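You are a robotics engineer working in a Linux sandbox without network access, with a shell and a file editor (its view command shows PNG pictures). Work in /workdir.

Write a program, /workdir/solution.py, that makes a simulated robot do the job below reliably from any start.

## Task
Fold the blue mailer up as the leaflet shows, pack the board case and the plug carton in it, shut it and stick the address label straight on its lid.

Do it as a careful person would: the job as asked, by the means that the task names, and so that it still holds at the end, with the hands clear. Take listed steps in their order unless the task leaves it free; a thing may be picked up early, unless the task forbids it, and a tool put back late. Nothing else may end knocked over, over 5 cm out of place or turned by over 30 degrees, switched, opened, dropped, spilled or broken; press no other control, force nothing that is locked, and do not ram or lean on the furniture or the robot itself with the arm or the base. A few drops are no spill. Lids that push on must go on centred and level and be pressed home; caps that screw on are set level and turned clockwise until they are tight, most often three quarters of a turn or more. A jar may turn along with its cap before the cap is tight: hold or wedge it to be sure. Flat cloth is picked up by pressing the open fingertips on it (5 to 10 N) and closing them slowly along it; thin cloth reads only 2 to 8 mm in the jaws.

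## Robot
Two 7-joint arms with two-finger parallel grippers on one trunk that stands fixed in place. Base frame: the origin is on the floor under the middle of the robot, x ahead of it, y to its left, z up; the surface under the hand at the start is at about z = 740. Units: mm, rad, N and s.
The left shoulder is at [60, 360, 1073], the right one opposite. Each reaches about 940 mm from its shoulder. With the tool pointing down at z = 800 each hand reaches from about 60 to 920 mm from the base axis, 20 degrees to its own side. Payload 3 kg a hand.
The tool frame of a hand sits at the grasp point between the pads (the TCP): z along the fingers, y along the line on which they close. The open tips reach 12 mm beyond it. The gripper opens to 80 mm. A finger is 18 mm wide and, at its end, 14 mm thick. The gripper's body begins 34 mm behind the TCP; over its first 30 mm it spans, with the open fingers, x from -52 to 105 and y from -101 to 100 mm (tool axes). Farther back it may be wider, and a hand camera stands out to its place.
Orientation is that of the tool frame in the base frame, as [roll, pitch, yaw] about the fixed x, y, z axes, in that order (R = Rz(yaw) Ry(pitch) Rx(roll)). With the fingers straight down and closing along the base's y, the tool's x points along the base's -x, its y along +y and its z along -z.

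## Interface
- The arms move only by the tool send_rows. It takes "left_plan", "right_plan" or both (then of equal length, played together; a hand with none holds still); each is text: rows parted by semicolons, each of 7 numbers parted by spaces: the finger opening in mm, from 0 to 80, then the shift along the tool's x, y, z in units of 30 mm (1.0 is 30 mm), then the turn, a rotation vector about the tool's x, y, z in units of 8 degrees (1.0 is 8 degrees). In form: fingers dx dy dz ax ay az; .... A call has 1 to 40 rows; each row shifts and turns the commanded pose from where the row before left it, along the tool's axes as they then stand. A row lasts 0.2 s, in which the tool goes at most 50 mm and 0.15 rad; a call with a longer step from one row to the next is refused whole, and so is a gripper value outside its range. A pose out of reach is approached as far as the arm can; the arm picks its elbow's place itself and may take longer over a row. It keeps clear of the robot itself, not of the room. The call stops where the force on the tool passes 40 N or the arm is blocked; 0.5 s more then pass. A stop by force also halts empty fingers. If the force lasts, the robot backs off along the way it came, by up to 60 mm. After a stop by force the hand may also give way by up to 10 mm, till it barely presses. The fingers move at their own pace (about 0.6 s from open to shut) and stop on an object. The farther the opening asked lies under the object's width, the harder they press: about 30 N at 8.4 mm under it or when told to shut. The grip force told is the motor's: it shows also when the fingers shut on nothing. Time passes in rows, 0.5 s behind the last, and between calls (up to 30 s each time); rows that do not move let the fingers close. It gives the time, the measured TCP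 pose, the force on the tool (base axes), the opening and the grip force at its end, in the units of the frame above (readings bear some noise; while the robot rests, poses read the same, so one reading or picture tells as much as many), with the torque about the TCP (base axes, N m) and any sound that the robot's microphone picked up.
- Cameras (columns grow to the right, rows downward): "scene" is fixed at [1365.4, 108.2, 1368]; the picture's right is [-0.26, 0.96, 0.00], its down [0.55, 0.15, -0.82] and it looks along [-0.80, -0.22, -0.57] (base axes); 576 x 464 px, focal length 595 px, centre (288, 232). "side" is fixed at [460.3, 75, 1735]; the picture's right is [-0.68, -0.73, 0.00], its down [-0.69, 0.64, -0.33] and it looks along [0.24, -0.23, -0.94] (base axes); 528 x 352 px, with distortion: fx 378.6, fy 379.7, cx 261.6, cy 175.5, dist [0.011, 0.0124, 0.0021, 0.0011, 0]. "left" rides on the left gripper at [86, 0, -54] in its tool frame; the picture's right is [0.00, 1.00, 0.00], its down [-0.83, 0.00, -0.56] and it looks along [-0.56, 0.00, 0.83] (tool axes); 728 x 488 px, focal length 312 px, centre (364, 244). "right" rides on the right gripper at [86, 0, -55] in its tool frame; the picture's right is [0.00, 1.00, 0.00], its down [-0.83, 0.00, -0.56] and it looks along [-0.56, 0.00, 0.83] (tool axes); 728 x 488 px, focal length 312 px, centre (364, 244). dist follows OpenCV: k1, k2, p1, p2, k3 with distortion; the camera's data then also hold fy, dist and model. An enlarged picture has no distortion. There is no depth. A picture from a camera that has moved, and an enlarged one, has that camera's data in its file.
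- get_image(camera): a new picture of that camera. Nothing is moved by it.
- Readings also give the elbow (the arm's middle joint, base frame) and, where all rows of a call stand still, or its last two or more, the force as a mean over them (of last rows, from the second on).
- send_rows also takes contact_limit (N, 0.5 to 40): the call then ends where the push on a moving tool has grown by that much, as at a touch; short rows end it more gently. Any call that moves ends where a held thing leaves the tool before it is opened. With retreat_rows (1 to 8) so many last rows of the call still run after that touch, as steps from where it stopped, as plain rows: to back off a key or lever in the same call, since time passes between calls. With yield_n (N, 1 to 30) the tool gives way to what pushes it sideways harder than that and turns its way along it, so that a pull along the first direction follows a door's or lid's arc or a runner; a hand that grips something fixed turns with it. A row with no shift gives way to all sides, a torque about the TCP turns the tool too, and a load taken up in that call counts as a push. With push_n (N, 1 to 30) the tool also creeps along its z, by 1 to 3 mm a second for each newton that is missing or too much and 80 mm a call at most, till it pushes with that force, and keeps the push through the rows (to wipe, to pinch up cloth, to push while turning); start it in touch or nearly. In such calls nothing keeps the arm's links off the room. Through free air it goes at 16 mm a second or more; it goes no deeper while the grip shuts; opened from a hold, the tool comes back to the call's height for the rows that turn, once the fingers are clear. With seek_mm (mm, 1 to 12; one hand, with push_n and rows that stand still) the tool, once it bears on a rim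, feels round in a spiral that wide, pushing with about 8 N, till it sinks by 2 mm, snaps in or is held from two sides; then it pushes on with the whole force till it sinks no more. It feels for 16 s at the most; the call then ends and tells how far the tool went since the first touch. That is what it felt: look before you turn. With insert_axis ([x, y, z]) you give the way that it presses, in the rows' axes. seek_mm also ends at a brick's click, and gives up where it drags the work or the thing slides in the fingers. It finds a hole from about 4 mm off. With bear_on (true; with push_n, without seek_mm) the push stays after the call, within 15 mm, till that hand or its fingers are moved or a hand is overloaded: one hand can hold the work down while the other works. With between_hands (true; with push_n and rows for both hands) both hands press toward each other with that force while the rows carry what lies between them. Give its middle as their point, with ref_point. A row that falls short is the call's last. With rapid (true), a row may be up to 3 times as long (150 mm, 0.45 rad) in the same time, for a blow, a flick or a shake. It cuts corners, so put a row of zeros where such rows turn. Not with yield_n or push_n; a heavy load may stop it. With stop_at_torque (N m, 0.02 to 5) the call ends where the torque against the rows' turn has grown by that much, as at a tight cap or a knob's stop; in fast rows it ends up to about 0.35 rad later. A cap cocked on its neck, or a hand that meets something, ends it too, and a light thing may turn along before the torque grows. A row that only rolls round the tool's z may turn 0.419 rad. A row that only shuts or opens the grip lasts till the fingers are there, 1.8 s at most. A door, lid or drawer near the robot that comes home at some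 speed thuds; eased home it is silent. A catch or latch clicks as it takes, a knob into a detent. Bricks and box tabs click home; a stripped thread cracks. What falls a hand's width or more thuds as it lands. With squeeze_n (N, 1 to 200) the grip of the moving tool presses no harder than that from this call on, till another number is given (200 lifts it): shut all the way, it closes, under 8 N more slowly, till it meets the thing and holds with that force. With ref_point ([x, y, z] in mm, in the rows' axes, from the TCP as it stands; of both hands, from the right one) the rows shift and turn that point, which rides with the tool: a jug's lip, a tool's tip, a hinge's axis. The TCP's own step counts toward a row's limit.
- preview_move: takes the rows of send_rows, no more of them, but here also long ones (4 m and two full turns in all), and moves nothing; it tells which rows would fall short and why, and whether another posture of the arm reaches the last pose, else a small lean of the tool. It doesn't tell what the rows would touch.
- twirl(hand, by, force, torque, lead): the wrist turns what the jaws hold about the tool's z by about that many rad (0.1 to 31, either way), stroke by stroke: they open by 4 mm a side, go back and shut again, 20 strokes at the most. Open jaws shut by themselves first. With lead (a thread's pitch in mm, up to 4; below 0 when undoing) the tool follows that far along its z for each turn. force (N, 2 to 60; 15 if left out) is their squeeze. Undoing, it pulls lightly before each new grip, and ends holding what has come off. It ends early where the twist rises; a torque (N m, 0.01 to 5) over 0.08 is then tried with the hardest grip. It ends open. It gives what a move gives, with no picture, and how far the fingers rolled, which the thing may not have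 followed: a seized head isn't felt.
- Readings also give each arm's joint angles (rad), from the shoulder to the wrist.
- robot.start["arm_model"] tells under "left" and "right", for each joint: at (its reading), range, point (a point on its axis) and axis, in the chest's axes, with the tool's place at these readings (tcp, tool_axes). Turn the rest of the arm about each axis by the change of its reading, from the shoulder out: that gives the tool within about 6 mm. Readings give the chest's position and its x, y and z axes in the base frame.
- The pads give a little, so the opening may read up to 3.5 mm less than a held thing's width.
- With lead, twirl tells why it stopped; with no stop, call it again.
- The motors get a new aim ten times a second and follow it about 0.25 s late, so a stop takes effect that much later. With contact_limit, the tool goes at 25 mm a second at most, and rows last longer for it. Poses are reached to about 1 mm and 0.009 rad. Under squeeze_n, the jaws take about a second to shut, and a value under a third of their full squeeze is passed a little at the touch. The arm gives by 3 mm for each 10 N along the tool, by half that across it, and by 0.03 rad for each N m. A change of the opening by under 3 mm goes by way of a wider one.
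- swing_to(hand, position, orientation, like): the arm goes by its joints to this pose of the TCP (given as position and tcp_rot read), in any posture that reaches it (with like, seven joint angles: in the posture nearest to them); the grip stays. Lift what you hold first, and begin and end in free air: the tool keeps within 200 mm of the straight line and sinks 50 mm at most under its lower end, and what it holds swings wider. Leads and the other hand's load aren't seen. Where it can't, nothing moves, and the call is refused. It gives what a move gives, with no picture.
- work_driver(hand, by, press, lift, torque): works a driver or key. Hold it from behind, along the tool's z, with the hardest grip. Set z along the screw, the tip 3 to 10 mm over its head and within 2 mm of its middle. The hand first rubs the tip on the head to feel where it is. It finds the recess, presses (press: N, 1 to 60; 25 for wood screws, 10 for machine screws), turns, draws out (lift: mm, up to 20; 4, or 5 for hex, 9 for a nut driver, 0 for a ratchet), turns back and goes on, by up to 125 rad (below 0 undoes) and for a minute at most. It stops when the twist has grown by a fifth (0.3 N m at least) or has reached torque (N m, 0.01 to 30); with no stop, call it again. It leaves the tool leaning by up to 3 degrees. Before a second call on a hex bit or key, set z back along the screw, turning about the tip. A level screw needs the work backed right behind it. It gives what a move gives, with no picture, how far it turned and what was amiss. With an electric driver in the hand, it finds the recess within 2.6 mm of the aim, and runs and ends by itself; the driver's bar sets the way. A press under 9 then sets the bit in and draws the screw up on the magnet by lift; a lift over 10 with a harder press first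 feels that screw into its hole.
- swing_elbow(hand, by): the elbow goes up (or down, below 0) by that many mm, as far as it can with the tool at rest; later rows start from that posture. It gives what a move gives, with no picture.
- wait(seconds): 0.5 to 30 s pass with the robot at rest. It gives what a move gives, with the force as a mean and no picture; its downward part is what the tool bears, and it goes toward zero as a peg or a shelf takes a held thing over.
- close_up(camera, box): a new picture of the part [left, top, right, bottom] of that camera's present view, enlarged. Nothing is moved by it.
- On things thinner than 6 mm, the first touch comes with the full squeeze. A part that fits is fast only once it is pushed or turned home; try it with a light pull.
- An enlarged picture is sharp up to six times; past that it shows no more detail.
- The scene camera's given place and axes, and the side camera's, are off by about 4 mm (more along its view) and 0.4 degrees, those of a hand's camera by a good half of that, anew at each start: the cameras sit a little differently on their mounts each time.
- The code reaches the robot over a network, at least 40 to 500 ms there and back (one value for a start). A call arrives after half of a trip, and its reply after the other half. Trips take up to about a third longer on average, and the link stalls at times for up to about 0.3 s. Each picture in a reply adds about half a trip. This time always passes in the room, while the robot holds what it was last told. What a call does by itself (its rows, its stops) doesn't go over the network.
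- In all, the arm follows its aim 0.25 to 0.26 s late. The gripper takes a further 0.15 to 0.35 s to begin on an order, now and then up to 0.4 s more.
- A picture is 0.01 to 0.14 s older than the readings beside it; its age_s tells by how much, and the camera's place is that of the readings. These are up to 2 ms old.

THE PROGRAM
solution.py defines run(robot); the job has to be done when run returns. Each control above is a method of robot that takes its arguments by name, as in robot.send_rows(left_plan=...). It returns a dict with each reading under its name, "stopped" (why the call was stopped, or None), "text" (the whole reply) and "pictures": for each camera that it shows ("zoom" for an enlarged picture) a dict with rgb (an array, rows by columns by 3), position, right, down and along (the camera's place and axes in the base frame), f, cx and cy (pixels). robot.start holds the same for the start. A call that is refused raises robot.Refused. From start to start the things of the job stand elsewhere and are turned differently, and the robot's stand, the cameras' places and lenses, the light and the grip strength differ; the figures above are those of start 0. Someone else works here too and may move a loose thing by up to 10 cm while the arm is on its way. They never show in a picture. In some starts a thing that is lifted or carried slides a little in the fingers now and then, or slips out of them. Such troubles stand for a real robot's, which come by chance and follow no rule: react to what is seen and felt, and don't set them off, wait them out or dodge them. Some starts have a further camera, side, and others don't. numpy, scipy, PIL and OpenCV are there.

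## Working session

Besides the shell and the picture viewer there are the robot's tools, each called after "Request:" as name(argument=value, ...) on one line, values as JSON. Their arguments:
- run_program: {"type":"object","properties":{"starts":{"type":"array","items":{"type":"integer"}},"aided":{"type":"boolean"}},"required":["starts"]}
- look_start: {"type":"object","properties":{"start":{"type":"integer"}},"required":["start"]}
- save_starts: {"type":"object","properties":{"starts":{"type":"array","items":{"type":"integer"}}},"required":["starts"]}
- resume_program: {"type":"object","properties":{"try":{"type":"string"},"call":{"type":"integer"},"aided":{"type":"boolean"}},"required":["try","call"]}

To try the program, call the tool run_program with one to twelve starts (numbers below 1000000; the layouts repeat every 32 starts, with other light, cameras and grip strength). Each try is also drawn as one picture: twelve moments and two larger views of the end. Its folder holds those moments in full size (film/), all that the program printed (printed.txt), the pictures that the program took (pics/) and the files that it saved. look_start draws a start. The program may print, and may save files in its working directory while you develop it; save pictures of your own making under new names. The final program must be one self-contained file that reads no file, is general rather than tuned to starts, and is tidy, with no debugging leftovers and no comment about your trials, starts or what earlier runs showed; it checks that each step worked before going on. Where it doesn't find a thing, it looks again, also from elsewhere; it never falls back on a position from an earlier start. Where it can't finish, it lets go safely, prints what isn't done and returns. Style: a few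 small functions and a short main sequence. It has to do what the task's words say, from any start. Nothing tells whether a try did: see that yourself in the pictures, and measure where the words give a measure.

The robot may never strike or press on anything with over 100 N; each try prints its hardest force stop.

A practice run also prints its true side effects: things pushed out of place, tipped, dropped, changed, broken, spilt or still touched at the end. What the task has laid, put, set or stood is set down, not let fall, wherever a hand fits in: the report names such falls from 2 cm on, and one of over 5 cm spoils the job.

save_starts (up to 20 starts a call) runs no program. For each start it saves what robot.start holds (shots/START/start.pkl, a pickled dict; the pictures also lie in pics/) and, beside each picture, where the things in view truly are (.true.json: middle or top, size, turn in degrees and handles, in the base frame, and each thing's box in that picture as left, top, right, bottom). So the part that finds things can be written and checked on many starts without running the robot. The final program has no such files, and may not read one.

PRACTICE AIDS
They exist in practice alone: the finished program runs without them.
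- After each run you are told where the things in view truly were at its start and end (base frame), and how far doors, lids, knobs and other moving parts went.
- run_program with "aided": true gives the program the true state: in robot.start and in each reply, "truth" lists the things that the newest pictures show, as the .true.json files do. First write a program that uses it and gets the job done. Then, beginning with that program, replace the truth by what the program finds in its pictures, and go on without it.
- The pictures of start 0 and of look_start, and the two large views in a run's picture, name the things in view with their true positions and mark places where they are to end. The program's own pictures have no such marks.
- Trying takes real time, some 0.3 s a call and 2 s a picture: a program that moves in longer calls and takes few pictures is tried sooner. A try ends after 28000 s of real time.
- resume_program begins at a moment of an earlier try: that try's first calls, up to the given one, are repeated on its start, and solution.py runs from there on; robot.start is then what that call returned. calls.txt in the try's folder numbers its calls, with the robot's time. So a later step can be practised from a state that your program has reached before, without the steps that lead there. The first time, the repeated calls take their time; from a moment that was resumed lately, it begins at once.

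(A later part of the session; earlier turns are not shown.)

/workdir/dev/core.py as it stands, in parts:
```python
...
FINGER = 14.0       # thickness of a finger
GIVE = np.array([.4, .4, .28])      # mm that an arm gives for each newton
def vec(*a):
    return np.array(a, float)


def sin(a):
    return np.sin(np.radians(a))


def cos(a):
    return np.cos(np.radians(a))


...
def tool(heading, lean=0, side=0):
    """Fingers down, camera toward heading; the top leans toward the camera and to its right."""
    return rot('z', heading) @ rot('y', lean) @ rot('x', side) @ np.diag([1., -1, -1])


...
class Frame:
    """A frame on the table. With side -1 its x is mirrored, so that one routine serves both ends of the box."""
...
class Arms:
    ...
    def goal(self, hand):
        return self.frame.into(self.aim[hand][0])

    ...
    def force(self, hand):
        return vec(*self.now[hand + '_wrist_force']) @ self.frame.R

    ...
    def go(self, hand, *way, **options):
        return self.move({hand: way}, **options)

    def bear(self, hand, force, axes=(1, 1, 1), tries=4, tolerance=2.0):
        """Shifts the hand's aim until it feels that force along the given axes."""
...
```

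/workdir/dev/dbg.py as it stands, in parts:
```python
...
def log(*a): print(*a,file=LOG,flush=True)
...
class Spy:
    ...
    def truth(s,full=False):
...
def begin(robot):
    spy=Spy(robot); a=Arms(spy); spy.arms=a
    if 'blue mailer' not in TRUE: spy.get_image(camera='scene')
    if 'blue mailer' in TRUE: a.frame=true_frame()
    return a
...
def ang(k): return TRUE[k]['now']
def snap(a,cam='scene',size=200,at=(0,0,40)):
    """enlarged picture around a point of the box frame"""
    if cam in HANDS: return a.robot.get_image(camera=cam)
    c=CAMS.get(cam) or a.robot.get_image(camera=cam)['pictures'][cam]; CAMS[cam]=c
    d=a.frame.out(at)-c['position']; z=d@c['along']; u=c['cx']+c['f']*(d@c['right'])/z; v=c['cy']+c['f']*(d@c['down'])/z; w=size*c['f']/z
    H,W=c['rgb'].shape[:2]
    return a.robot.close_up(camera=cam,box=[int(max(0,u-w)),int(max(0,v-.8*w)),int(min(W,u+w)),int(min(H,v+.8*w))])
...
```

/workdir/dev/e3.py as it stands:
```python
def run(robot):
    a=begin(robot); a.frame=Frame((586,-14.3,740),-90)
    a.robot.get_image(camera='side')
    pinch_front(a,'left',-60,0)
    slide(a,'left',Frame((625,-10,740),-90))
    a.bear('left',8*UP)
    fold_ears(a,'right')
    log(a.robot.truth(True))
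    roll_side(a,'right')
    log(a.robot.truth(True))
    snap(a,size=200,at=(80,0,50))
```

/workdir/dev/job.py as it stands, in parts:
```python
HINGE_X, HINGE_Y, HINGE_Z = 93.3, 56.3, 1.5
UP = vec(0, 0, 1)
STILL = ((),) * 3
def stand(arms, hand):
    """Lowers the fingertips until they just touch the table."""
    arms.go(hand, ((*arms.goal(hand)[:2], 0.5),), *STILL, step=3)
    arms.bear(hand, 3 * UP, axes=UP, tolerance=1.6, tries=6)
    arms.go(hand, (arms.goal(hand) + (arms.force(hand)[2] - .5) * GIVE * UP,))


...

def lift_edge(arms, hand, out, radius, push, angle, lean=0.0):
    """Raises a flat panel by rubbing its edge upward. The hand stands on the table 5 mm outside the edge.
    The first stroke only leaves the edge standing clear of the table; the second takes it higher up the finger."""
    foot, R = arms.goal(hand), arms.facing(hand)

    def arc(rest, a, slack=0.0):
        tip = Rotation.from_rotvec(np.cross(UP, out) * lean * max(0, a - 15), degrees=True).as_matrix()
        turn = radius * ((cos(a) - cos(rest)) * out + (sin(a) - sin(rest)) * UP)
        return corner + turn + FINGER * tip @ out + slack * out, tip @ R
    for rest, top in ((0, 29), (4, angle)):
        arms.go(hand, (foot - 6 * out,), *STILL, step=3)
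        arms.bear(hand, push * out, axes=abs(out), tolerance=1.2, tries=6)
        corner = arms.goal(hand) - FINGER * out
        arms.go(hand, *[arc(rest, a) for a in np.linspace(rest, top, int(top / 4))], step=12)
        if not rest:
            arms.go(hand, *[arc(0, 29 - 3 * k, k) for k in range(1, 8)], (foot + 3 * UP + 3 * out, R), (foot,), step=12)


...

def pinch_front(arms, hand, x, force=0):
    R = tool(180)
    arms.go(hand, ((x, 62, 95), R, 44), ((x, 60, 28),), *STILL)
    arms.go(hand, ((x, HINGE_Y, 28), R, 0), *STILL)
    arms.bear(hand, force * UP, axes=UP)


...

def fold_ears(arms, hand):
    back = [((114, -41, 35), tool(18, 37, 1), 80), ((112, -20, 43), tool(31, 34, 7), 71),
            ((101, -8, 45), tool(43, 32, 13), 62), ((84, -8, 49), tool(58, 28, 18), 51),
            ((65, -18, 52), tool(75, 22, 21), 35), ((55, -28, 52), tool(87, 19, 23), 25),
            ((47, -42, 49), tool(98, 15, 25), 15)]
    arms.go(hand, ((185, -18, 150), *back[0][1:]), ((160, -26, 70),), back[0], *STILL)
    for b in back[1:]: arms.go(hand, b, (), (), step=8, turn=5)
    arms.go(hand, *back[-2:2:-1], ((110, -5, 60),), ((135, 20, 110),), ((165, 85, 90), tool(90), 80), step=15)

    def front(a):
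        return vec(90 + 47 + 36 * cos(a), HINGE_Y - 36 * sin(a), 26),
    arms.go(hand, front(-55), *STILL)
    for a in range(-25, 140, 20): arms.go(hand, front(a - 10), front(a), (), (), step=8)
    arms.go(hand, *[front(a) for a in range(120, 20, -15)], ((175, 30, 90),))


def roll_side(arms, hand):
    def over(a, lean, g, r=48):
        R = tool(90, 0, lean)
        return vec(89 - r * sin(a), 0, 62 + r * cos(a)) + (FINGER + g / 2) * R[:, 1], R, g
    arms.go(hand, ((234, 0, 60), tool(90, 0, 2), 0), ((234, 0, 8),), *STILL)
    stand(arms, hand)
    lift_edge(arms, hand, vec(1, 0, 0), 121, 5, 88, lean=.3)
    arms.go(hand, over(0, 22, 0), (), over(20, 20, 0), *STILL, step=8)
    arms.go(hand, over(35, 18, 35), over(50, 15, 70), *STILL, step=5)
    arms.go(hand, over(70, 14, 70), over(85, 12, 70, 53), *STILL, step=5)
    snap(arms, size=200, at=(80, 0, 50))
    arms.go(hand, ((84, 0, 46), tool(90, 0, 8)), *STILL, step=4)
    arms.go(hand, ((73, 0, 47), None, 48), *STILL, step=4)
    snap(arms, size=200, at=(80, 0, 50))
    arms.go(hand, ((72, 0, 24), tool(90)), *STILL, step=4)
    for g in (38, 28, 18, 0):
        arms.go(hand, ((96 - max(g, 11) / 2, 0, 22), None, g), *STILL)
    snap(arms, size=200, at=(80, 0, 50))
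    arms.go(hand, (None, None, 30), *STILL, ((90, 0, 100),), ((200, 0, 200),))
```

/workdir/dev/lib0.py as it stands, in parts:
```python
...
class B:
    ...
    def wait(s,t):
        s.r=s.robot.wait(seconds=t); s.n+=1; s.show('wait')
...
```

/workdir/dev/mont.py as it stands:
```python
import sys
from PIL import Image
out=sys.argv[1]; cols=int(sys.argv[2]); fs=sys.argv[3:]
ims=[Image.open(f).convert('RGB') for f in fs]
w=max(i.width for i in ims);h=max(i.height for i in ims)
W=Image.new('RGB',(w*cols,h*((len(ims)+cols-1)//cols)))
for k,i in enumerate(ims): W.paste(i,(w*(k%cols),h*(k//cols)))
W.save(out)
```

```bash
cd /workdir && python3 - <<'E'
s=open('/workdir/dev/job.py').read()
s=s.replace('''def pinch_front(arms, hand, x, force=0):
    R = tool(180)
    arms.go(hand, ((x, 62, 95), R, 44), ((x, 60, 28),), *STILL)
    arms.go(hand, ((x, HINGE_Y, 28), R, 0), *STILL)
''','''def pinch_front(arms, hand, x, force=0):
    R = tool(180, 26)
    arms.go(hand, ((x - 25, 62, 100), R, 44), ((x, 60, 34),), *STILL)
    arms.go(hand, ((x, HINGE_Y, 34), R, 0), *STILL)
''')
i=s.index('def fold_ears')
s=s[:i]+'''def fold_ears(arms, hand):
    back = [((116, -49, 35), tool(18, 37, 1), 80), ((112, -20, 41), tool(31, 34, 7), 71),
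            ((101, -8, 43), tool(43, 32, 13), 62), ((84, -8, 47), tool(58, 28, 18), 51),
            ((65, -18, 50), tool(75, 22, 21), 35), ((55, -28, 50), tool(87, 19, 23), 25),
            ((47, -42, 47), tool(98, 15, 25), 15), ((45, -50, 45), tool(100, 15, 25), 12)]
    arms.go(hand, ((175, -25, 140), *back[0][1:]), ((160, -42, 50),), *STILL)
    arms.go(hand, back[0], *STILL, step=10)
    for b in back[1:]: arms.go(hand, b, (), (), step=8, turn=5)
    arms.go(hand, *back[-2:2:-1], ((110, -5, 60),), ((135, 20, 110),), ((165, 85, 90), tool(90, 20), 80), step=15)

    def front(a):
        return vec(90 + 47 + 36 * cos(a), HINGE_Y - 36 * sin(a), 30),
    arms.go(hand, front(-55), *STILL)
    arms.go(hand, *[front(a) for a in range(-40, 131, 10)], *STILL, step=5)
    arms.go(hand, *[front(a) for a in range(120, 20, -15)], ((175, 30, 90),))


def roll_side(arms, hand):
    def over(a, lean, side, g, r=48):
        R = tool(90, lean, side)
        return vec(89 - r * sin(a), 0, 62 + r * cos(a)) + (FINGER + g / 2) * R[:, 1], R, g
    arms.go(hand, ((234, 0, 60), tool(90, 0, 2), 0), ((234, 0, 8),), *STILL)
    stand(arms, hand)
    lift_edge(arms, hand, vec(1, 0, 0), 121, 5, 88, lean=.3)
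    arms.go(hand, over(0, 0, 22, 0), (), over(20, 5, 20, 0), *STILL, step=8)
    arms.go(hand, over(35, 10, 18, 35), over(50, 15, 15, 70), *STILL, step=5)
    arms.go(hand, over(70, 20, 14, 70), over(85, 23, 12, 70, 53), *STILL, step=5)
    snap(arms, size=200, at=(80, 0, 50))
    arms.go(hand, ((84, 2, 46), tool(90, 23, 8)), *STILL, step=4)
    arms.go(hand, ((73, 4, 47), None, 48), *STILL, step=4)
    snap(arms, size=200, at=(80, 0, 50))
    arms.go(hand, ((72, 6, 30), tool(90, 23)), *STILL, step=4)
    for g in (38, 28, 18, 0):
        arms.go(hand, ((96 - max(g, 11) / 2, 6, 30), None, g), *STILL)
    snap(arms, size=200, at=(80, 0, 50))
    arms.go(hand, (None, None, 30), *STILL, ((90, 30, 100),), ((200, 30, 200),))
'''
open('/workdir/dev/job.py','w').write(s)
E
sed -i 's/Frame((625,-10,740),-90)/Frame((645,-10,740),-90)/' dev/e3.py; ./mk e3
```

```text
(no output)
```

Request:
resume_program(try="023_start0", call=66, aided=true)

```text
start 0: the program ran to its end; ended at 245 s after 51 calls; force stops 0; side effects: ship box front is still touched; picture: runs/027_start0/film.png
truly, at the start (base frame, mm): blue mailer middle [619.0, -42.0, 741.0], turned -171.0 degrees; board case middle [910.0, -261.0, 748.0], turned 99.0 degrees; blue mailer inside top [619.0, -46.0, 743.0], turned -171.0 degrees; plug carton middle [837.0, -142.0, 748.0], turned -177.0 degrees; address label middle [420.0, -212.0, 815.0], turned -172.0 degrees; label feeder middle [425.0, -253.0, 777.0], turned -172.0 degrees; blue mailer right lid wing middle [542.0, -227.0, 741.0], turned to 0.0 degrees (shut 90.0, open 0.0); blue mailer right back ear middle [518.0, -143.0, 741.0], turned to 0.0 degrees (shut 90.0, open 0.0); blue mailer lid middle [644.0, -211.0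, 741.0], turned to -0.0 degrees (shut 90.0, open 0.0); blue mailer tuck flap middle [656.0, -291.0, 741.0], turned to -0.0 degrees (shut 90.0, open 0.0); leaflet middle [695.0, -433.0, 873.0], turned 180.0 degrees; blue mailer right wall top middle [465.0, -66.0, 741.0], turned to 0.0 degrees (shut 90.0, open 0.0); blue mailer right inner wall middle [433.0, -71.0, 741.0], turned to 0.0 degrees (shut 90.0, open 0.0); blue mailer back wall middle [632.0, -128.0, 741.0], turned to -0.0 degrees (shut 90.0, open 0.0); blue mailer right outer wall middle [497.0, -61.0, 741.0], turned to -0.0 degrees (shut 90.0, open 0.0); blue mailer front wall middle [606.0, 42.0, 741.0], turned to 0.0 degrees (shut 90.0, open 0.0)
truly, at the end (base frame, mm): blue mailer middle [645.0, -9.0, 742.0], turned 90.0 degrees; board case middle [910.0, -261.0, 748.0], turned 99.0 degrees; blue mailer inside top [641.0, -9.0, 743.0], turned 90.0 degrees; plug carton middle [837.0, -155.0, 748.0], turned -159.0 degrees; address label middle [420.0, -212.0, 815.0], turned -172.0 degrees; blue mailer right front ear middle [706.0, 105.0, 770.0], turned to -10.9 degrees (shut 90.0, open 0.0); blue mailer front wall middle [701.0, -9.0, 771.0], turned to 90.1 degrees (shut 90.0, open 0.0); blue mailer right outer wall middle [645.0, 114.0, 742.0], turned to 0.2 degrees (shut 90.0, open 0.0); blue mailer right wall top middle [645.0, 147.0, 742.0], turned to 0.0 degrees (shut 90.0, open 0.0); blue mailer right back ear middle [571.0, 106.0, 764.0], turned to -10.5 degrees (shut 90.0, open 0.0); blue mailer right inner wall middle [646.0, 179.0, 742.0], turned to 0.2 degrees (shut 90.0, open 0.0); blue mailer back wall middle [574.0, -8.0, 768.0], turned to 61.9 degrees (shut 90.0, open 0.0); blue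 mailer left front ear middle [676.0, -99.0, 770.0], turned to 88.9 degrees (shut 90.0, open 0.0); blue mailer right lid wing middle [535.0, 96.0, 843.0], turned to 0.1 degrees (shut 90.0, open 0.0); blue mailer lid middle [535.0, -8.0, 842.0], turned to 0.1 degrees (shut 90.0, open 0.0); blue mailer left back ear middle [596.0, -102.0, 778.0], turned to 81.2 degrees (shut 90.0, open 0.0)
truly, parts that move: blue mailer right lid wing turns from 90 (shut) to 0 (open) degrees: 0 at the start, 0 to 0.1 on the way, 0.1 at the end; blue mailer right back ear turns from 90 (shut) to 0 (open) degrees: 0 at the start, -10.7 to 0 on the way, -10.5 at the end; blue mailer lid turns from 90 (shut) to 0 (open) degrees: -0 at the start, -0 to 0.3 on the way, 0.1 at the end; blue mailer tuck flap turns from 90 (shut) to 0 (open) degrees: -0 at the start, -0 to 0.8 on the way, 0.8 at the end; blue mailer right wall top turns from 90 (shut) to 0 (open) degrees: 0 at the start, 0 to 0.1 on the way, 0 at the end; blue mailer right inner wall turns from 90 (shut) to 0 (open) degrees: 0 at the start, 0 to 0.2 on the way, 0.2 at the end; blue mailer back wall turns from 90 (shut) to 0 (open) degrees: -0 at the start, -0 to 86.9 on the way, 61.9 at the end; blue mailer right outer wall turns from 90 (shut) to 0 (open) degrees: -0 at the start, -0 to 0.4 on the way, 0.2 at the end
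```

```bash
cd /workdir && ./lg 170 | grep -v "bear<"; python3 dev/mont.py dev/a.png 2 runs/027_start0/pics/*zoom.png
```

```text
#1  get_image side B=73 F=77 L[420,-212,815]/8/0 M[586,-15,741]/-90/0 C[910,-261,748]/-81/0 ebr=-11 efl=-11 efr=-11 C[837,-155,748]/21/0
#2 pinch_front t146 L[-60.2 58.8 34.3] g44 f[0. 0.5 0.7]   
#3 pinch_front t147 L[-60. 55. 35.] g3 f[0.1 -0.1 -0.5] F=89 M[584,-13,742]/-90/1  
#4 slide t150 L[-58.5 55.7 35.8] g3 f[0.1 0.3 0.1] M[644,-10,743]/-90/1  
#5 bear t152 L[-58.6 56.7 33.4] g3 f[-1.5 -0.2 0. ] M[645,-10,742]/-90/0  
#6 bear t153 L[-58.8 56.6 33.2] g3 f[0.3 -0.2 3. ]   
#7 bear t154 L[-58.8 56.6 33.2] g3 f[0.8 -0.5 4.7]   
#8 bear t156 L[-58.9 56.4 33.2] g3 f[2.1 0.4 6.9]   
#9 fold_ears t159 fl[0 1 6] R[159.5 -44.1 48. ] g80 f[-0.8 -1. -0.1] ebl=-11  
#10 fold_ears t161 fl[1 0 8] R[115.2 -48.4 35.1] g80 f[0.2 -0. -0.1] M[645,-9,742]/-90/0  
#11 fold_ears t163 fl[1 0 7] R[111.6 -20.9 40. ] g71 f[0.5 -0.7 -0.5] B=82 M[645,-10,742]/-90/0 ebl=18  
#12 fold_ears t165 fl[0 -1 6] R[101. -8.9 42.2] g62 f[1.7 -1.1 -0.4] B=87 M[646,-10,742]/-90/0 ebl=41  
#13 fold_ears t167 fl[0 0 7] R[84.2 -8.8 46.6] g51 f[1. -0.9 -1.1] B=85 F=91 M[645,-9,742]/-90/1 ebl=74  
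#14 fold_ears t169 fl[1 1 7] R[65.3 -18.2 50.5] g35 f[1. 0.4 0.5] B=78 M[644,-9,741]/-90/0 ebl=109  
#15 fold_ears t171 fl[0 0 8] R[54.8 -29.1 50.4] g26 f[0.6 0.4 0.3] B=68 M[644,-9,742]/-91/0 ebl=125  
#16 fold_ears t172 fl[0 0 7] R[45.5 -42.4 47.9] g16 f[0.3 0.7 1.8] B=63 ebl=144  
#17 fold_ears t174 fl[1 0 8] R[44.2 -49.9 45.1] g12 f[-0.2 0.1 1. ] B=59 ebl=151  
#18 fold_ears t180 fl[0 0 7] R[164.5 84.9 89.3] g80 f[-0.2 0.3 -0.1] B=61 M[645,-9,742]/-90/0  
#19 fold_ears t181 fl[0 0 6] R[157.1 84.3 28.8] g80 f[-1.2 0. 0.2]   
#20 fold_ears t190 fl[-4 0 8] R[113.7 28.4 29.6] g80 f[-0.9 -1.8 1. ] M[644,-6,741]/-91/0 ebl=81 efl=170  
#21 fold_ears t192 fl[-4 0 7] R[175.5 30.6 92. ] g80 f[-0.3 -0.6 -0.3] efl=91  
B=61 F=90 T=1 ebl=81 ebr=-10 efl=91 efr=-11
#22 roll_side t195 fl[-3 -1 8] R[233.2 -1.1 9.8] g0 f[-0.1 -0.1 -0.5] M[644,-7,741]/-91/0  
#23 stand<roll_side t197 fl[-3 -1 7] R[232.5 -0.7 1.2] g0 f[0.2 -0.6 0.2]   
#27 stand<roll_side t202 fl[-3 0 7] R[233.3 -0.6 0.9] g0 f[-0.5 0.2 3.1]   
#28 lift_edge<roll_side t204 fl[-3 0 7] R[228.9 0. 0.8] g0 f[2.6 -0.8 2.4]   
#32 lift_edge<roll_side t210 fl[-3 0 8] R[209.5 0.4 56.9] g0 f[0.5 0.4 0.1]   
#33 lift_edge<roll_side t212 fl[-3 0 6] R[237.1 -0.5 0.6] g0 f[3.9 -3.3 6.9]   
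#34 lift_edge<roll_side t214 fl[-3 0 7] R[230.7 0.5 0.8] g0 f[4.9 1.2 4.2]   
#35 lift_edge<roll_side t220 fl[-2 1 7] R[110.6 -1.1 105.6] g0 f[0.5 0.1 -0.2] M[645,-7,741]/-90/0  
#36 roll_side t222 fl[-1 -1 7] R[85.6 -1.7 103.2] g0 f[0.1 0.7 -0.1] M[645,-8,741]/-90/0  
#37 roll_side t225 fl[-2 0 6] R[98.6 -4. 81. ] g70 f[0.1 -0.2 0.2]   
#38 roll_side t228 fl[-2 0 6] R[84. -4.7 56.4] g70 f[-0.2 0.4 0.4]   
#39 snap<roll_side get_image scene 
#40 snap<roll_side close_up scene 
#41 roll_side t230 fl[-2 0 6] R[83.2 2.1 45.3] g70 f[0.1 -0. 0. ]   
#42 roll_side t232 fl[-2 0 6] R[72.1 2.8 46.4] g48 f[-0.3 -0.4 0.5]   
#43 snap<roll_side close_up scene 
#44 roll_side t235 fl[-2 -1 6] R[72.1 4.5 30.4] g48 f[0.1 0.6 -0.1] M[645,-8,742]/-90/0  
#45 roll_side t237 fl[-2 0 7] R[76.4 4.5 30.6] g38 f[-0.1 -0.2 -0.3]   
#46 roll_side t238 fl[-1 0 7] R[81.2 4.5 30.6] g28 f[0.7 0.3 0.5]   
#47 roll_side t240 fl[-2 0 7] R[85.6 4.5 29.7] g18 f[0.4 -0.4 0.6] M[645,-8,741]/-90/0  
#48 roll_side t241 fl[1 1 7] R[89.4 5.2 29.8] g3 f[-2.9 0.2 -0.5] M[645,-9,742]/-90/0 efl=89  
#49 snap<roll_side close_up scene 
#50 roll_side t245 fl[-2 -1 5] R[198.3 31.5 198.4] g30 f[-0.5 -0.1 0. ]   
B=62 F=90 Il=-1 Ol=1 T=1 Tl=-1 ebl=81 ebr=-10 efl=89 efr=-11
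#51 snap close_up scene 
```

View /workdir/dev/a.png

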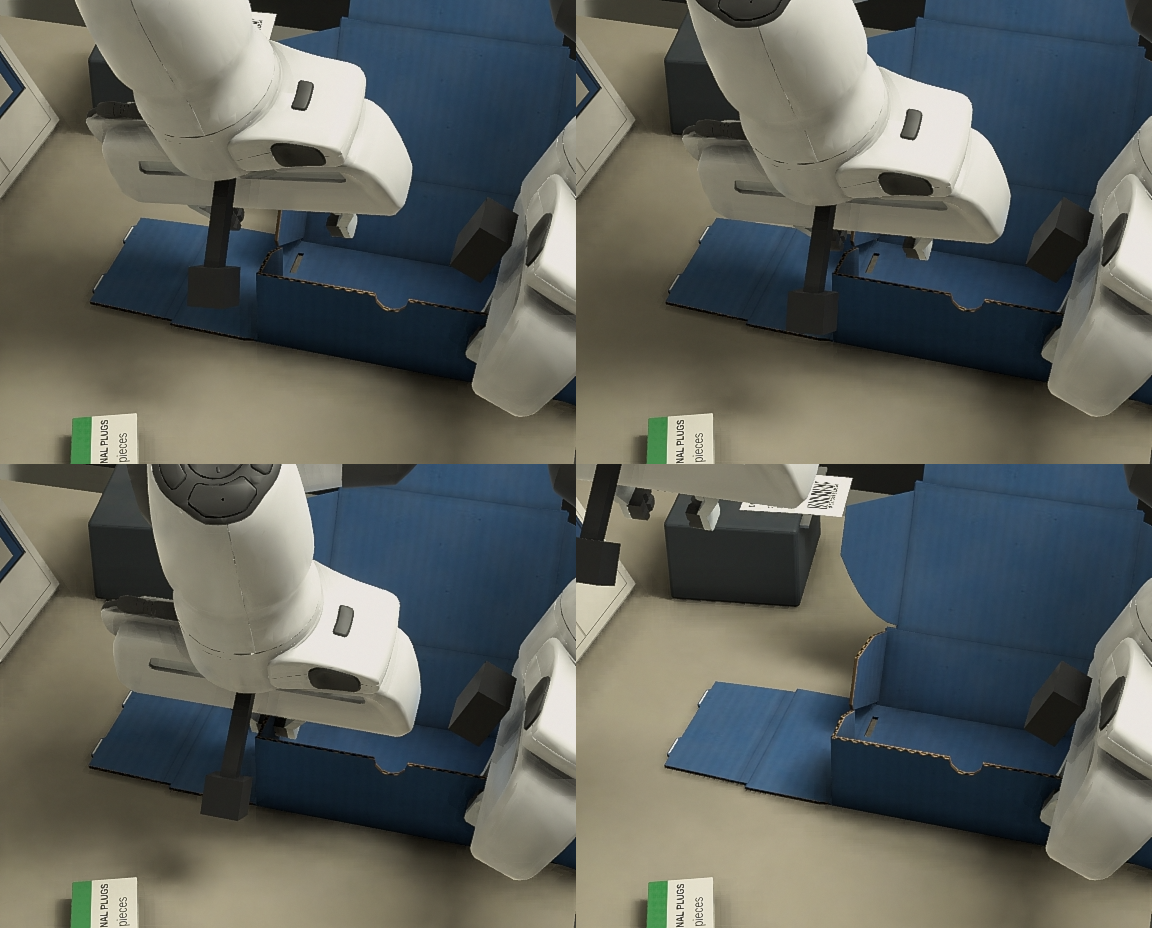

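```bash
cd /workdir
python3 - <<'E'
s=open('/workdir/dev/job.py').read()
s=s.replace('''        arms.bear(hand, push * out, axes=abs(out), tolerance=1.2, tries=6)
''','''        nudge(arms, hand, out, push)
''')
s=s.replace('''def lift_edge(''','''def nudge(arms, hand, out, push):
    """Creeps inward until an edge pushes back, apart from the drag of the table under the fingertips."""
    for _ in range(10):
        f = arms.force(hand)
        missing = push + np.clip(f[2], 0, 4) - f @ out
        if missing < 1:
            return True
        arms.go(hand, (arms.goal(hand) - .5 * missing * out + max(0, f[2] - 1.5) * GIVE * UP,), (), ())
    return False


def lift_edge(''')
open('/workdir/dev/job.py','w').write(s)
E
cat > dev/e3.py <<'E'
def run(robot):
    a=begin(robot); a.frame=Frame((644.5,-7,740),-90.5)
    a.robot.get_image(camera='side'); a.robot.get_image(camera='scene')
    roll_side(a,'right')
    log(a.robot.truth(True))
    snap(a,size=200,at=(80,0,50))
E
./mk e3
```

```text
(no output)
```

Request:
resume_program(try="027_start0", call=87, aided=true)

```text
start 0: the program ran to its end; ended at 239 s after 28 calls; force stops 0; side effects: ship box front is still touched; picture: runs/028_start0/film.png
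truly, at the start (base frame, mm): blue mailer middle [619.0, -42.0, 741.0], turned -171.0 degrees; board case middle [910.0, -261.0, 748.0], turned 99.0 degrees; blue mailer inside top [619.0, -46.0, 743.0], turned -171.0 degrees; plug carton middle [837.0, -142.0, 748.0], turned -177.0 degrees; address label middle [420.0, -212.0, 815.0], turned -172.0 degrees; label feeder middle [425.0, -253.0, 777.0], turned -172.0 degrees; blue mailer right lid wing middle [542.0, -227.0, 741.0], turned to 0.0 degrees (shut 90.0, open 0.0); blue mailer right back ear middle [518.0, -143.0, 741.0], turned to 0.0 degrees (shut 90.0, open 0.0); blue mailer lid middle [644.0, -211.0, 741.0], turned to -0.0 degrees (shut 90.0, open 0.0); blue mailer tuck flap middle [656.0, -291.0, 741.0], turned to -0.0 degrees (shut 90.0, open 0.0); leaflet middle [695.0, -433.0, 873.0], turned 180.0 degrees; blue mailer right wall top middle [465.0, -66.0, 741.0], turned to 0.0 degrees (shut 90.0, open 0.0); blue mailer right inner wall middle [433.0, -71.0, 741.0], turned to 0.0 degrees (shut 90.0, open 0.0); blue mailer back wall middle [632.0, -128.0, 741.0], turned to -0.0 degrees (shut 90.0, open 0.0); blue mailer right outer wall middle [497.0, -61.0, 741.0], turned to -0.0 degrees (shut 90.0, open 0.0); blue mailer front wall middle [606.0, 42.0, 741.0], turned to 0.0 degrees (shut 90.0, open 0.0)
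truly, at the end (base frame, mm): blue mailer middle [644.0, -7.0, 741.0], turned 90.0 degrees; board case middle [910.0, -261.0, 748.0], turned 99.0 degrees; blue mailer inside top [640.0, -7.0, 743.0], turned 90.0 degrees; plug carton middle [837.0, -155.0, 748.0], turned -159.0 degrees; address label middle [420.0, -212.0, 815.0], turned -172.0 degrees; blue mailer right front ear middle [706.0, 107.0, 770.0], turned to -10.9 degrees (shut 90.0, open 0.0); blue mailer front wall middle [701.0, -8.0, 771.0], turned to 89.8 degrees (shut 90.0, open 0.0); blue mailer right outer wall middle [645.0, 116.0, 742.0], turned to 0.2 degrees (shut 90.0, open 0.0); blue mailer right wall top middle [645.0, 149.0, 742.0], turned to 0.0 degrees (shut 90.0, open 0.0); blue mailer right back ear middle [572.0, 108.0, 765.0], turned to -10.6 degrees (shut 90.0, open 0.0); blue mailer back wall middle [574.0, -7.0, 768.0], turned to 63.0 degrees (shut 90.0, open 0.0); blue mailer right inner wall middle [646.0, 181.0, 742.0], turned to 0.2 degrees (shut 90.0, open 0.0); blue mailer left front ear middle [675.0, -98.0, 770.0], turned to 89.8 degrees (shut 90.0, open 0.0); blue mailer right lid wing middle [537.0, 97.0, 844.0], turned to 0.1 degrees (shut 90.0, open 0.0); blue mailer lid middle [536.0, -6.0, 843.0], turned to 0.0 degrees (shut 90.0, open 0.0); blue mailer left back ear middle [596.0, -101.0, 778.0], turned to 81.2 degrees (shut 90.0, open 0.0)
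truly, parts that move: blue mailer right lid wing turns from 90 (shut) to 0 (open) degrees: 0 at the start, 0 to 0.1 on the way, 0.1 at the end; blue mailer right back ear turns from 90 (shut) to 0 (open) degrees: 0 at the start, -10.7 to 0 on the way, -10.6 at the end; blue mailer lid turns from 90 (shut) to 0 (open) degrees: -0 at the start, -0 to 0.3 on the way, 0 at the end; blue mailer tuck flap turns from 90 (shut) to 0 (open) degrees: -0 at the start, -0 to 0.8 on the way, 0.8 at the end; blue mailer right wall top turns from 90 (shut) to 0 (open) degrees: 0 at the start, 0 to 0.1 on the way, 0 at the end; blue mailer right inner wall turns from 90 (shut) to 0 (open) degrees: 0 at the start, 0 to 0.2 on the way, 0.2 at the end; blue mailer back wall turns from 90 (shut) to 0 (open) degrees: -0 at the start, -0 to 87.1 on the way, 63 at the end; blue mailer right outer wall turns from 90 (shut) to 0 (open) degrees: -0 at the start, -0 to 0.4 on the way, 0.2 at the end
```

```bash
cd /workdir && ./lg 170; python3 dev/mont.py dev/a.png 2 runs/028_start0/pics/*zoom.png
```

```text
#1  get_image side F=90 L[420,-212,815]/8/0 M[644,-6,741]/-91/0 C[910,-261,748]/-81/0 ebl=81 ebr=-11 efl=91 efr=-11 C[837,-155,748]/21/0
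#2  get_image scene 
#3 roll_side t195 fl[-4 0 8] R[232.4 -1.6 7.9] g0 f[0. -1. 0.9] B=63  
#4 stand<roll_side t197 fl[-4 -1 8] R[232.7 -1.4 0.8] g0 f[0.9 -2.3 4.2]   
#5 stand<roll_side t198 fl[-4 0 8] R[232.6 -1.4 0.8] g0 f[-2.1 -1. 2.5]   
#6 lift_edge<roll_side t199 fl[-3 -1 8] R[228.6 -0.7 0.9] g0 f[1.3 0. -0.1]   
#7 nudge<lift_edge t201 fl[-4 -1 8] R[228.5 -0.6 0.9] g0 f[5.1 -0.9 -0.5]   
#8 lift_edge<roll_side t203 fl[-4 0 7] R[211.4 -0.9 57.7] g0 f[2.9 1.4 0.5] Il=12 Ol=16 Tl=13  
#9 lift_edge<roll_side t206 fl[-3 0 6] R[234.5 -0.9 1. ] g0 f[0.5 0. 0.5] Il=0 Ol=1 Tl=0 M[644,-7,741]/-91/0  
#10 lift_edge<roll_side t207 fl[-4 0 8] R[229.1 -1.2 0.8] g0 f[2.4 -0.9 2.3]   
#11 nudge<lift_edge t209 fl[-3 0 7] R[228.8 -1.1 0.7] g0 f[6.6 -3.1 1.6]   
#12 lift_edge<roll_side t214 fl[-4 0 7] R[107.4 -0.5 107.9] g0 f[0.4 -0.6 -0.2] Ol=6 Tl=11  
#13 roll_side t216 fl[-3 0 6] R[84.1 -1.4 100.3] g0 f[0.8 -0.3 0.3]   
#14 roll_side t219 fl[-3 0 8] R[100. -3.8 78.9] g70 f[0.3 -0.1 -0.5]   
#15 roll_side t222 fl[-2 -1 7] R[83. -4.6 55.5] g70 f[0. -0.5 0.6] M[644,-7,741]/-90/0  
#16 snap<roll_side get_image scene 
#17 snap<roll_side close_up scene 
#18 roll_side t224 fl[-4 0 7] R[83.6 1.3 44.5] g70 f[-0.3 0.5 -0.2]   
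#19 roll_side t226 fl[-2 0 8] R[73.6 3.6 46.2] g48 f[0.4 -0.4 0.2]   
#20 snap<roll_side close_up scene 
#21 roll_side t229 fl[-2 1 6] R[70.5 5.5 27.3] g48 f[-0.5 -0.2 0.4]   
#22 roll_side t231 fl[-2 0 7] R[76. 4.9 27.8] g38 f[-0.2 -0.9 -0.5]   
#23 roll_side t232 fl[-2 1 6] R[82.1 4.6 27.6] g28 f[-0.3 0.2 0. ]   
#24 roll_side t234 fl[-2 0 6] R[86.8 3.6 27.7] g18 f[-1.4 -1.1 -0.4]   
#25 roll_side t235 fl[-1 0 7] R[90. 3.3 27.6] g2 f[-1.6 0.6 0.1]   
#26 snap<roll_side close_up scene 
#27 roll_side t239 fl[-3 0 6] R[201.2 28.8 196.2] g29 f[0.2 0.2 0.6]   
B=63 F=90 Ol=6 Tl=11 ebl=81 ebr=-11 efl=90 efr=-11
#28 snap close_up scene 
```

View /workdir/dev/a.png

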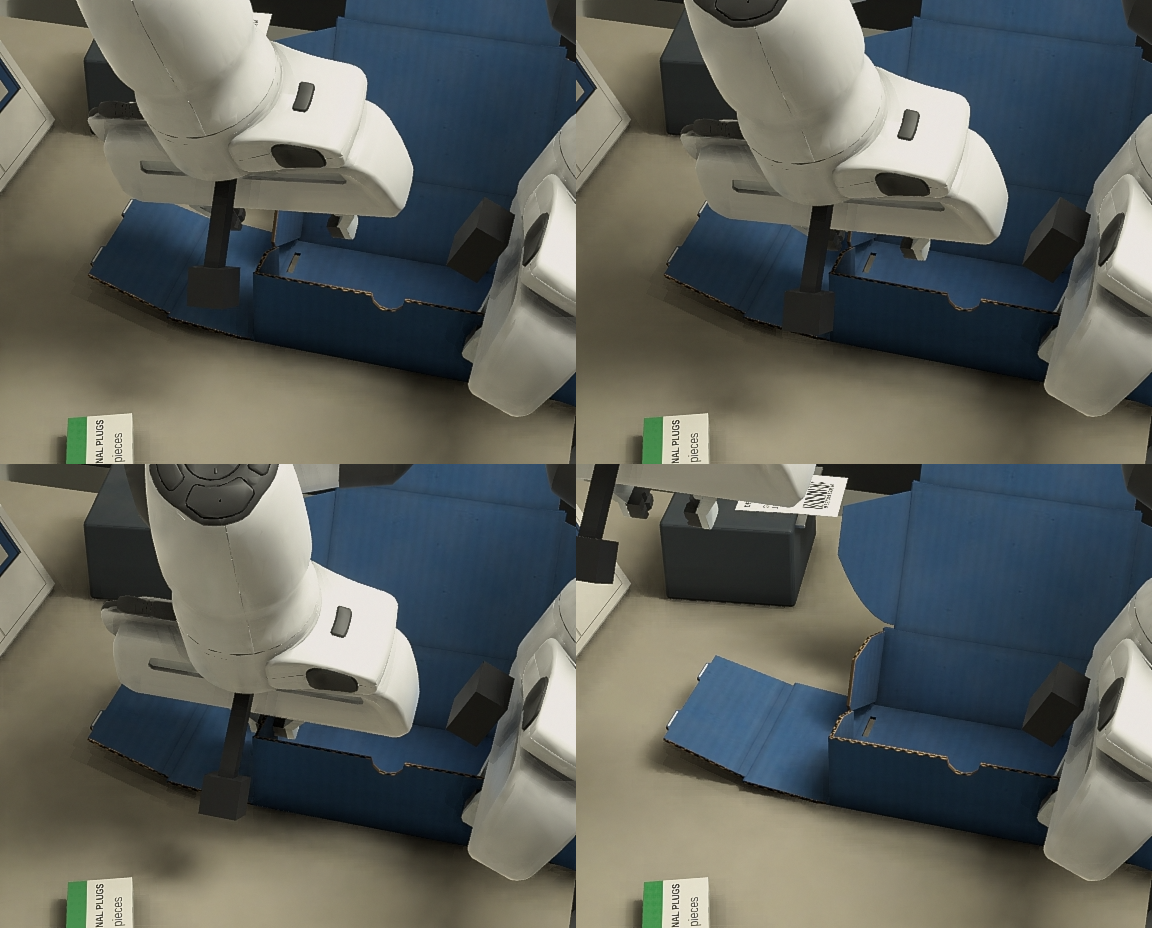

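```bash
cd /workdir && python3 - <<'E'
s=open('/workdir/dev/job.py').read()
s=s.replace('''def roll_side(arms, hand):
''','''def lift_side(arms, hand):
    def arc(a, slack=0, below=0):
        R = tool(90, 0, np.interp(a, (5, 45, 90), (2, 22, 26)))
        r = 121 - .14 * a + slack
        return vec(HINGE_X + shift + r * cos(a), 0, r * sin(a) + .8) + FINGER * R[:, 1] + below * R[:, 2], R
    arms.go(hand, ((234, 0, 60), tool(90, 0, 2), 0), ((234, 0, 8),), *STILL)
    stand(arms, hand)
    arms.go(hand, (arms.goal(hand) - (5, 0, 0),), *STILL, step=3)
    nudge(arms, hand, vec(1, 0, 0), 5)
    shift = arms.goal(hand)[0] - FINGER - HINGE_X - 121
    arms.go(hand, *[arc(a) for a in range(4, 45, 4)], step=12)
    arms.go(hand, *[arc(44 - 5 * k, 2 * k) for k in range(1, 7)], ((240, 0, 8), tool(90, 0, 14)), step=12)
    shift += 2
    arms.go(hand, ((224, 0, 8),), *[arc(a, 0, 12) for a in range(16, 89, 6)], step=12)


def roll_side(arms, hand):
''')
s=s.replace('''    arms.go(hand, ((234, 0, 60), tool(90, 0, 2), 0), ((234, 0, 8),), *STILL)
    stand(arms, hand)
    lift_edge(arms, hand, vec(1, 0, 0), 121, 5, 88, lean=.3)
''','''    lift_side(arms, hand)
''')
open('/workdir/dev/job.py','w').write(s)
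E
./mk e3
```

```text
(no output)
```

Request:
resume_program(try="027_start0", call=87, aided=true)

```text
start 0: the program ran to its end; ended at 238 s after 27 calls; force stops 0; side effects: ship box front is still touched; picture: runs/029_start0/film.png
truly, at the start (base frame, mm): blue mailer middle [619.0, -42.0, 741.0], turned -171.0 degrees; board case middle [910.0, -261.0, 748.0], turned 99.0 degrees; blue mailer inside top [619.0, -46.0, 743.0], turned -171.0 degrees; plug carton middle [837.0, -142.0, 748.0], turned -177.0 degrees; address label middle [420.0, -212.0, 815.0], turned -172.0 degrees; label feeder middle [425.0, -253.0, 777.0], turned -172.0 degrees; blue mailer right lid wing middle [542.0, -227.0, 741.0], turned to 0.0 degrees (shut 90.0, open 0.0); blue mailer right back ear middle [518.0, -143.0, 741.0], turned to 0.0 degrees (shut 90.0, open 0.0); blue mailer lid middle [644.0, -211.0, 741.0], turned to -0.0 degrees (shut 90.0, open 0.0); blue mailer tuck flap middle [656.0, -291.0, 741.0], turned to -0.0 degrees (shut 90.0, open 0.0); leaflet middle [695.0, -433.0, 873.0], turned 180.0 degrees; blue mailer right wall top middle [465.0, -66.0, 741.0], turned to 0.0 degrees (shut 90.0, open 0.0); blue mailer right inner wall middle [433.0, -71.0, 741.0], turned to 0.0 degrees (shut 90.0, open 0.0); blue mailer back wall middle [632.0, -128.0, 741.0], turned to -0.0 degrees (shut 90.0, open 0.0); blue mailer right outer wall middle [497.0, -61.0, 741.0], turned to -0.0 degrees (shut 90.0, open 0.0); blue mailer front wall middle [606.0, 42.0, 741.0], turned to 0.0 degrees (shut 90.0, open 0.0)
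truly, at the end (base frame, mm): blue mailer middle [644.0, -7.0, 741.0], turned 90.0 degrees; board case middle [910.0, -261.0, 748.0], turned 99.0 degrees; blue mailer inside top [640.0, -7.0, 743.0], turned 90.0 degrees; plug carton middle [837.0, -155.0, 748.0], turned -159.0 degrees; address label middle [420.0, -212.0, 815.0], turned -172.0 degrees; blue mailer right front ear middle [707.0, 107.0, 770.0], turned to -10.9 degrees (shut 90.0, open 0.0); blue mailer front wall middle [701.0, -8.0, 771.0], turned to 89.8 degrees (shut 90.0, open 0.0); blue mailer right outer wall middle [645.0, 116.0, 742.0], turned to 0.2 degrees (shut 90.0, open 0.0); blue mailer right wall top middle [646.0, 149.0, 742.0], turned to 0.0 degrees (shut 90.0, open 0.0); blue mailer right back ear middle [572.0, 108.0, 765.0], turned to -10.6 degrees (shut 90.0, open 0.0); blue mailer back wall middle [574.0, -7.0, 768.0], turned to 63.3 degrees (shut 90.0, open 0.0); blue mailer right inner wall middle [646.0, 181.0, 742.0], turned to 0.2 degrees (shut 90.0, open 0.0); blue mailer left front ear middle [675.0, -98.0, 770.0], turned to 89.2 degrees (shut 90.0, open 0.0); blue mailer right lid wing middle [537.0, 97.0, 844.0], turned to 0.1 degrees (shut 90.0, open 0.0); blue mailer lid middle [537.0, -6.0, 843.0], turned to 0.0 degrees (shut 90.0, open 0.0); blue mailer left back ear middle [596.0, -101.0, 778.0], turned to 81.2 degrees (shut 90.0, open 0.0)
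truly, parts that move: blue mailer right lid wing turns from 90 (shut) to 0 (open) degrees: 0 at the start, 0 to 0.1 on the way, 0.1 at the end; blue mailer right back ear turns from 90 (shut) to 0 (open) degrees: 0 at the start, -10.6 to 0 on the way, -10.6 at the end; blue mailer lid turns from 90 (shut) to 0 (open) degrees: -0 at the start, -0 to -0 on the way, 0 at the end; blue mailer tuck flap turns from 90 (shut) to 0 (open) degrees: -0 at the start, -0 to -0 on the way, -0 at the end; blue mailer right wall top turns from 90 (shut) to 0 (open) degrees: 0 at the start, 0 to 0 on the way, 0 at the end; blue mailer right inner wall turns from 90 (shut) to 0 (open) degrees: 0 at the start, 0 to 0.2 on the way, 0.2 at the end; blue mailer back wall turns from 90 (shut) to 0 (open) degrees: -0 at the start, -0 to 63.3 on the way, 63.3 at the end; blue mailer right outer wall turns from 90 (shut) to 0 (open) degrees: -0 at the start, -0 to 0.2 on the way, 0.2 at the end
```

```bash
cd /workdir && ./lg 170; python3 dev/mont.py dev/a.png 2 runs/029_start0/pics/*zoom.png
```

```text
#1  get_image side B=63 F=90 L[420,-212,815]/8/0 M[644,-6,741]/-91/0 C[910,-261,748]/-81/0 ebl=81 efl=91 efr=-11 C[837,-155,748]/21/0
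#2  get_image scene 
#3 lift_side<roll_side t195 fl[-5 0 6] R[232.5 -1.5 8.1] g0 f[0. -1. 0.9]   
#4 stand<lift_side t197 fl[-4 0 6] R[232.7 -1.3 0.8] g0 f[0.9 -2.4 4.4]   
#5 stand<lift_side t198 fl[-4 1 7] R[232.8 -1.4 0.9] g0 f[-1.8 -1.1 2.1]   
#6 lift_side<roll_side t200 fl[-3 0 9] R[228.9 -0.8 1.3] g0 f[-0.3 0.2 0. ]   
#7 nudge<lift_side t201 fl[-3 -1 8] R[228.4 -0.9 0.8] g0 f[3.8 -0.9 2.5]   
#8 nudge<lift_side t202 fl[-3 0 8] R[228.2 -0.9 0.9] g0 f[7.6 -0.2 0.7]   
#9 lift_side<roll_side t205 fl[-4 -1 8] R[184.5 0.1 74.8] g0 f[0.1 0.4 0.2] Tl=8  
#10 lift_side<roll_side t208 fl[-5 0 7] R[238.5 -0.1 8. ] g0 f[-2.8 -0.7 4. ]   
#11 lift_side<roll_side t213 fl[-5 0 8] R[102.7 -1.9 90.5] g0 f[-0.1 -0.6 -0.2] Tl=20  
#12 roll_side t215 fl[-5 0 8] R[86.4 -2.1 99. ] g0 f[-0.6 0.1 -0.9]   
#13 roll_side t218 fl[-4 0 9] R[99. -3.8 79.5] g70 f[-0.1 -0. 1.2]   
#14 roll_side t221 fl[-3 0 7] R[84.4 -5.1 55.3] g70 f[0.3 -0.5 -0.3]   
#15 snap<roll_side get_image scene 
#16 snap<roll_side close_up scene 
#17 roll_side t224 fl[-3 -1 8] R[83.8 0.3 43.5] g70 f[-0.1 -0.7 0.9]   
#18 roll_side t225 fl[-3 1 7] R[73.4 3.2 45.6] g48 f[0.5 0.2 -0.6] M[644,-7,741]/-91/0  
#19 snap<roll_side close_up scene M[644,-7,741]/-90/0
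#20 roll_side t228 fl[-3 0 7] R[72.1 4.9 28.1] g48 f[0.1 0.1 -0.3]   
#21 roll_side t230 fl[-3 0 8] R[76.5 5. 28.4] g38 f[-0.8 1.1 -0.8]   
#22 roll_side t231 fl[-3 0 8] R[81.9 4.4 28. ] g28 f[-0.7 0.4 -0.6]   
#23 roll_side t233 fl[-2 0 8] R[87.2 3.7 28.3] g18 f[0.5 0.8 -0.2] M[644,-7,742]/-90/0  
#24 roll_side t234 fl[-2 0 8] R[90.3 3.3 27.2] g3 f[-2.3 1. -0.7] M[644,-7,741]/-90/0 efl=89  
#25 snap<roll_side close_up scene 
#26 roll_side t238 fl[-3 0 6] R[198.3 26.7 196. ] g30 f[-1.1 0.4 -0.3]   
B=63 F=90 Il=1 Tl=20 ebl=81 efl=89 efr=-11
#27 snap close_up scene 
```

View /workdir/dev/a.png

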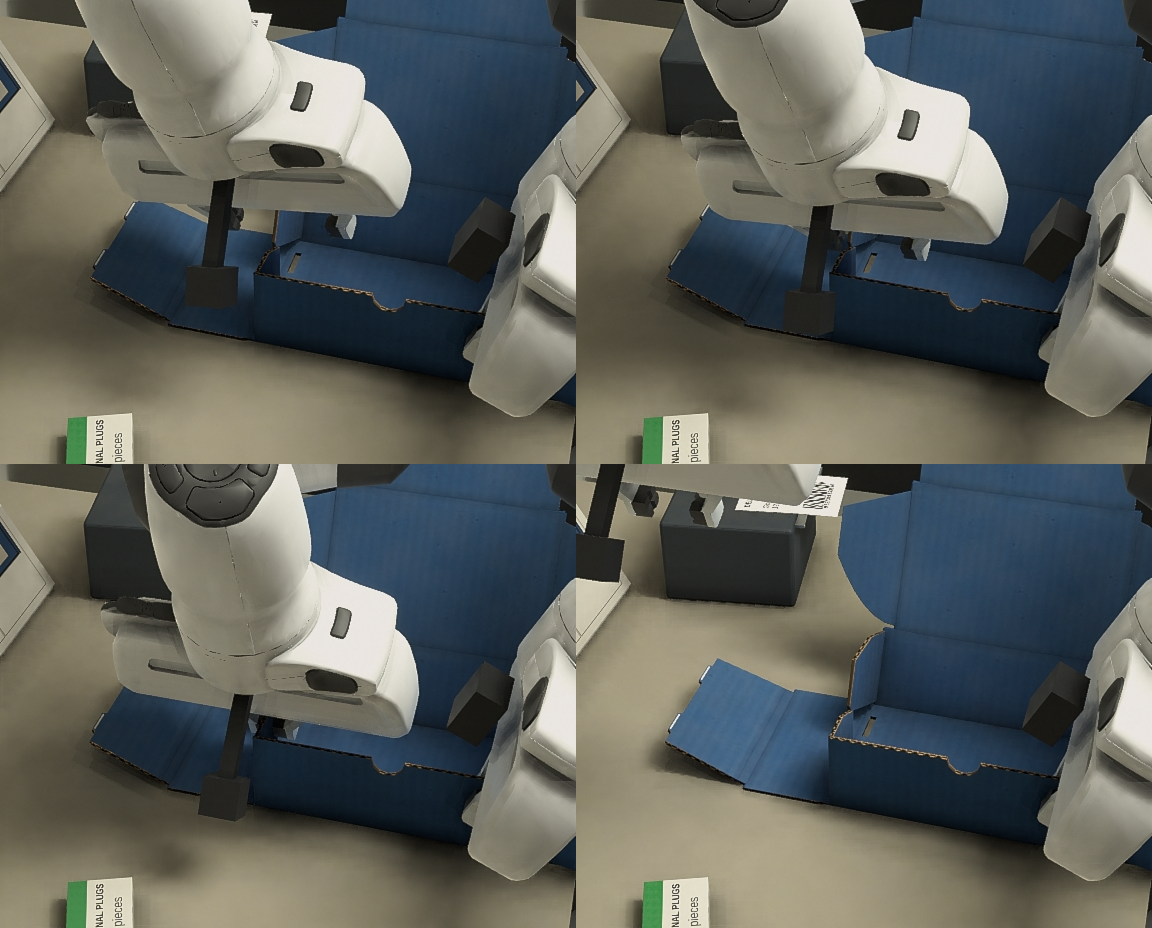

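```bash
cd /workdir
cat > dev/e3.py <<'E'
def run(robot):
    arms=a=begin(robot); a.frame=Frame((620,-42,740),8.6); holder,worker='left','right'
    def behind(a,r=72):
        R = tool(-90, 42)
        return vec(-20, -HINGE_Y - r * cos(a), HINGE_Z + r * sin(a)) + 10 * R[:, 0], R
    for top,dwell in((146,.5),(146,25),(146,.5),(154,.5),(160,.5),(166,.5)):
        arms.go(worker, behind(130,78),behind(140),*[behind(x) for x in np.linspace(142,top,4)],*STILL)
        log('B',ang('B'),a.force(worker))
        r=a.robot.wait(seconds=dwell); log('B',ang('B'),r['right_wrist_force'])
        arms.go(worker, behind(135),behind(120),behind(100),behind(80,80),behind(70,80),*STILL,step=15)
        log('REST',top,dwell,a.robot.truth(True))
        arms.go(worker, behind(100),behind(120),step=15)
E
./mk e3
```

```text
(no output)
```

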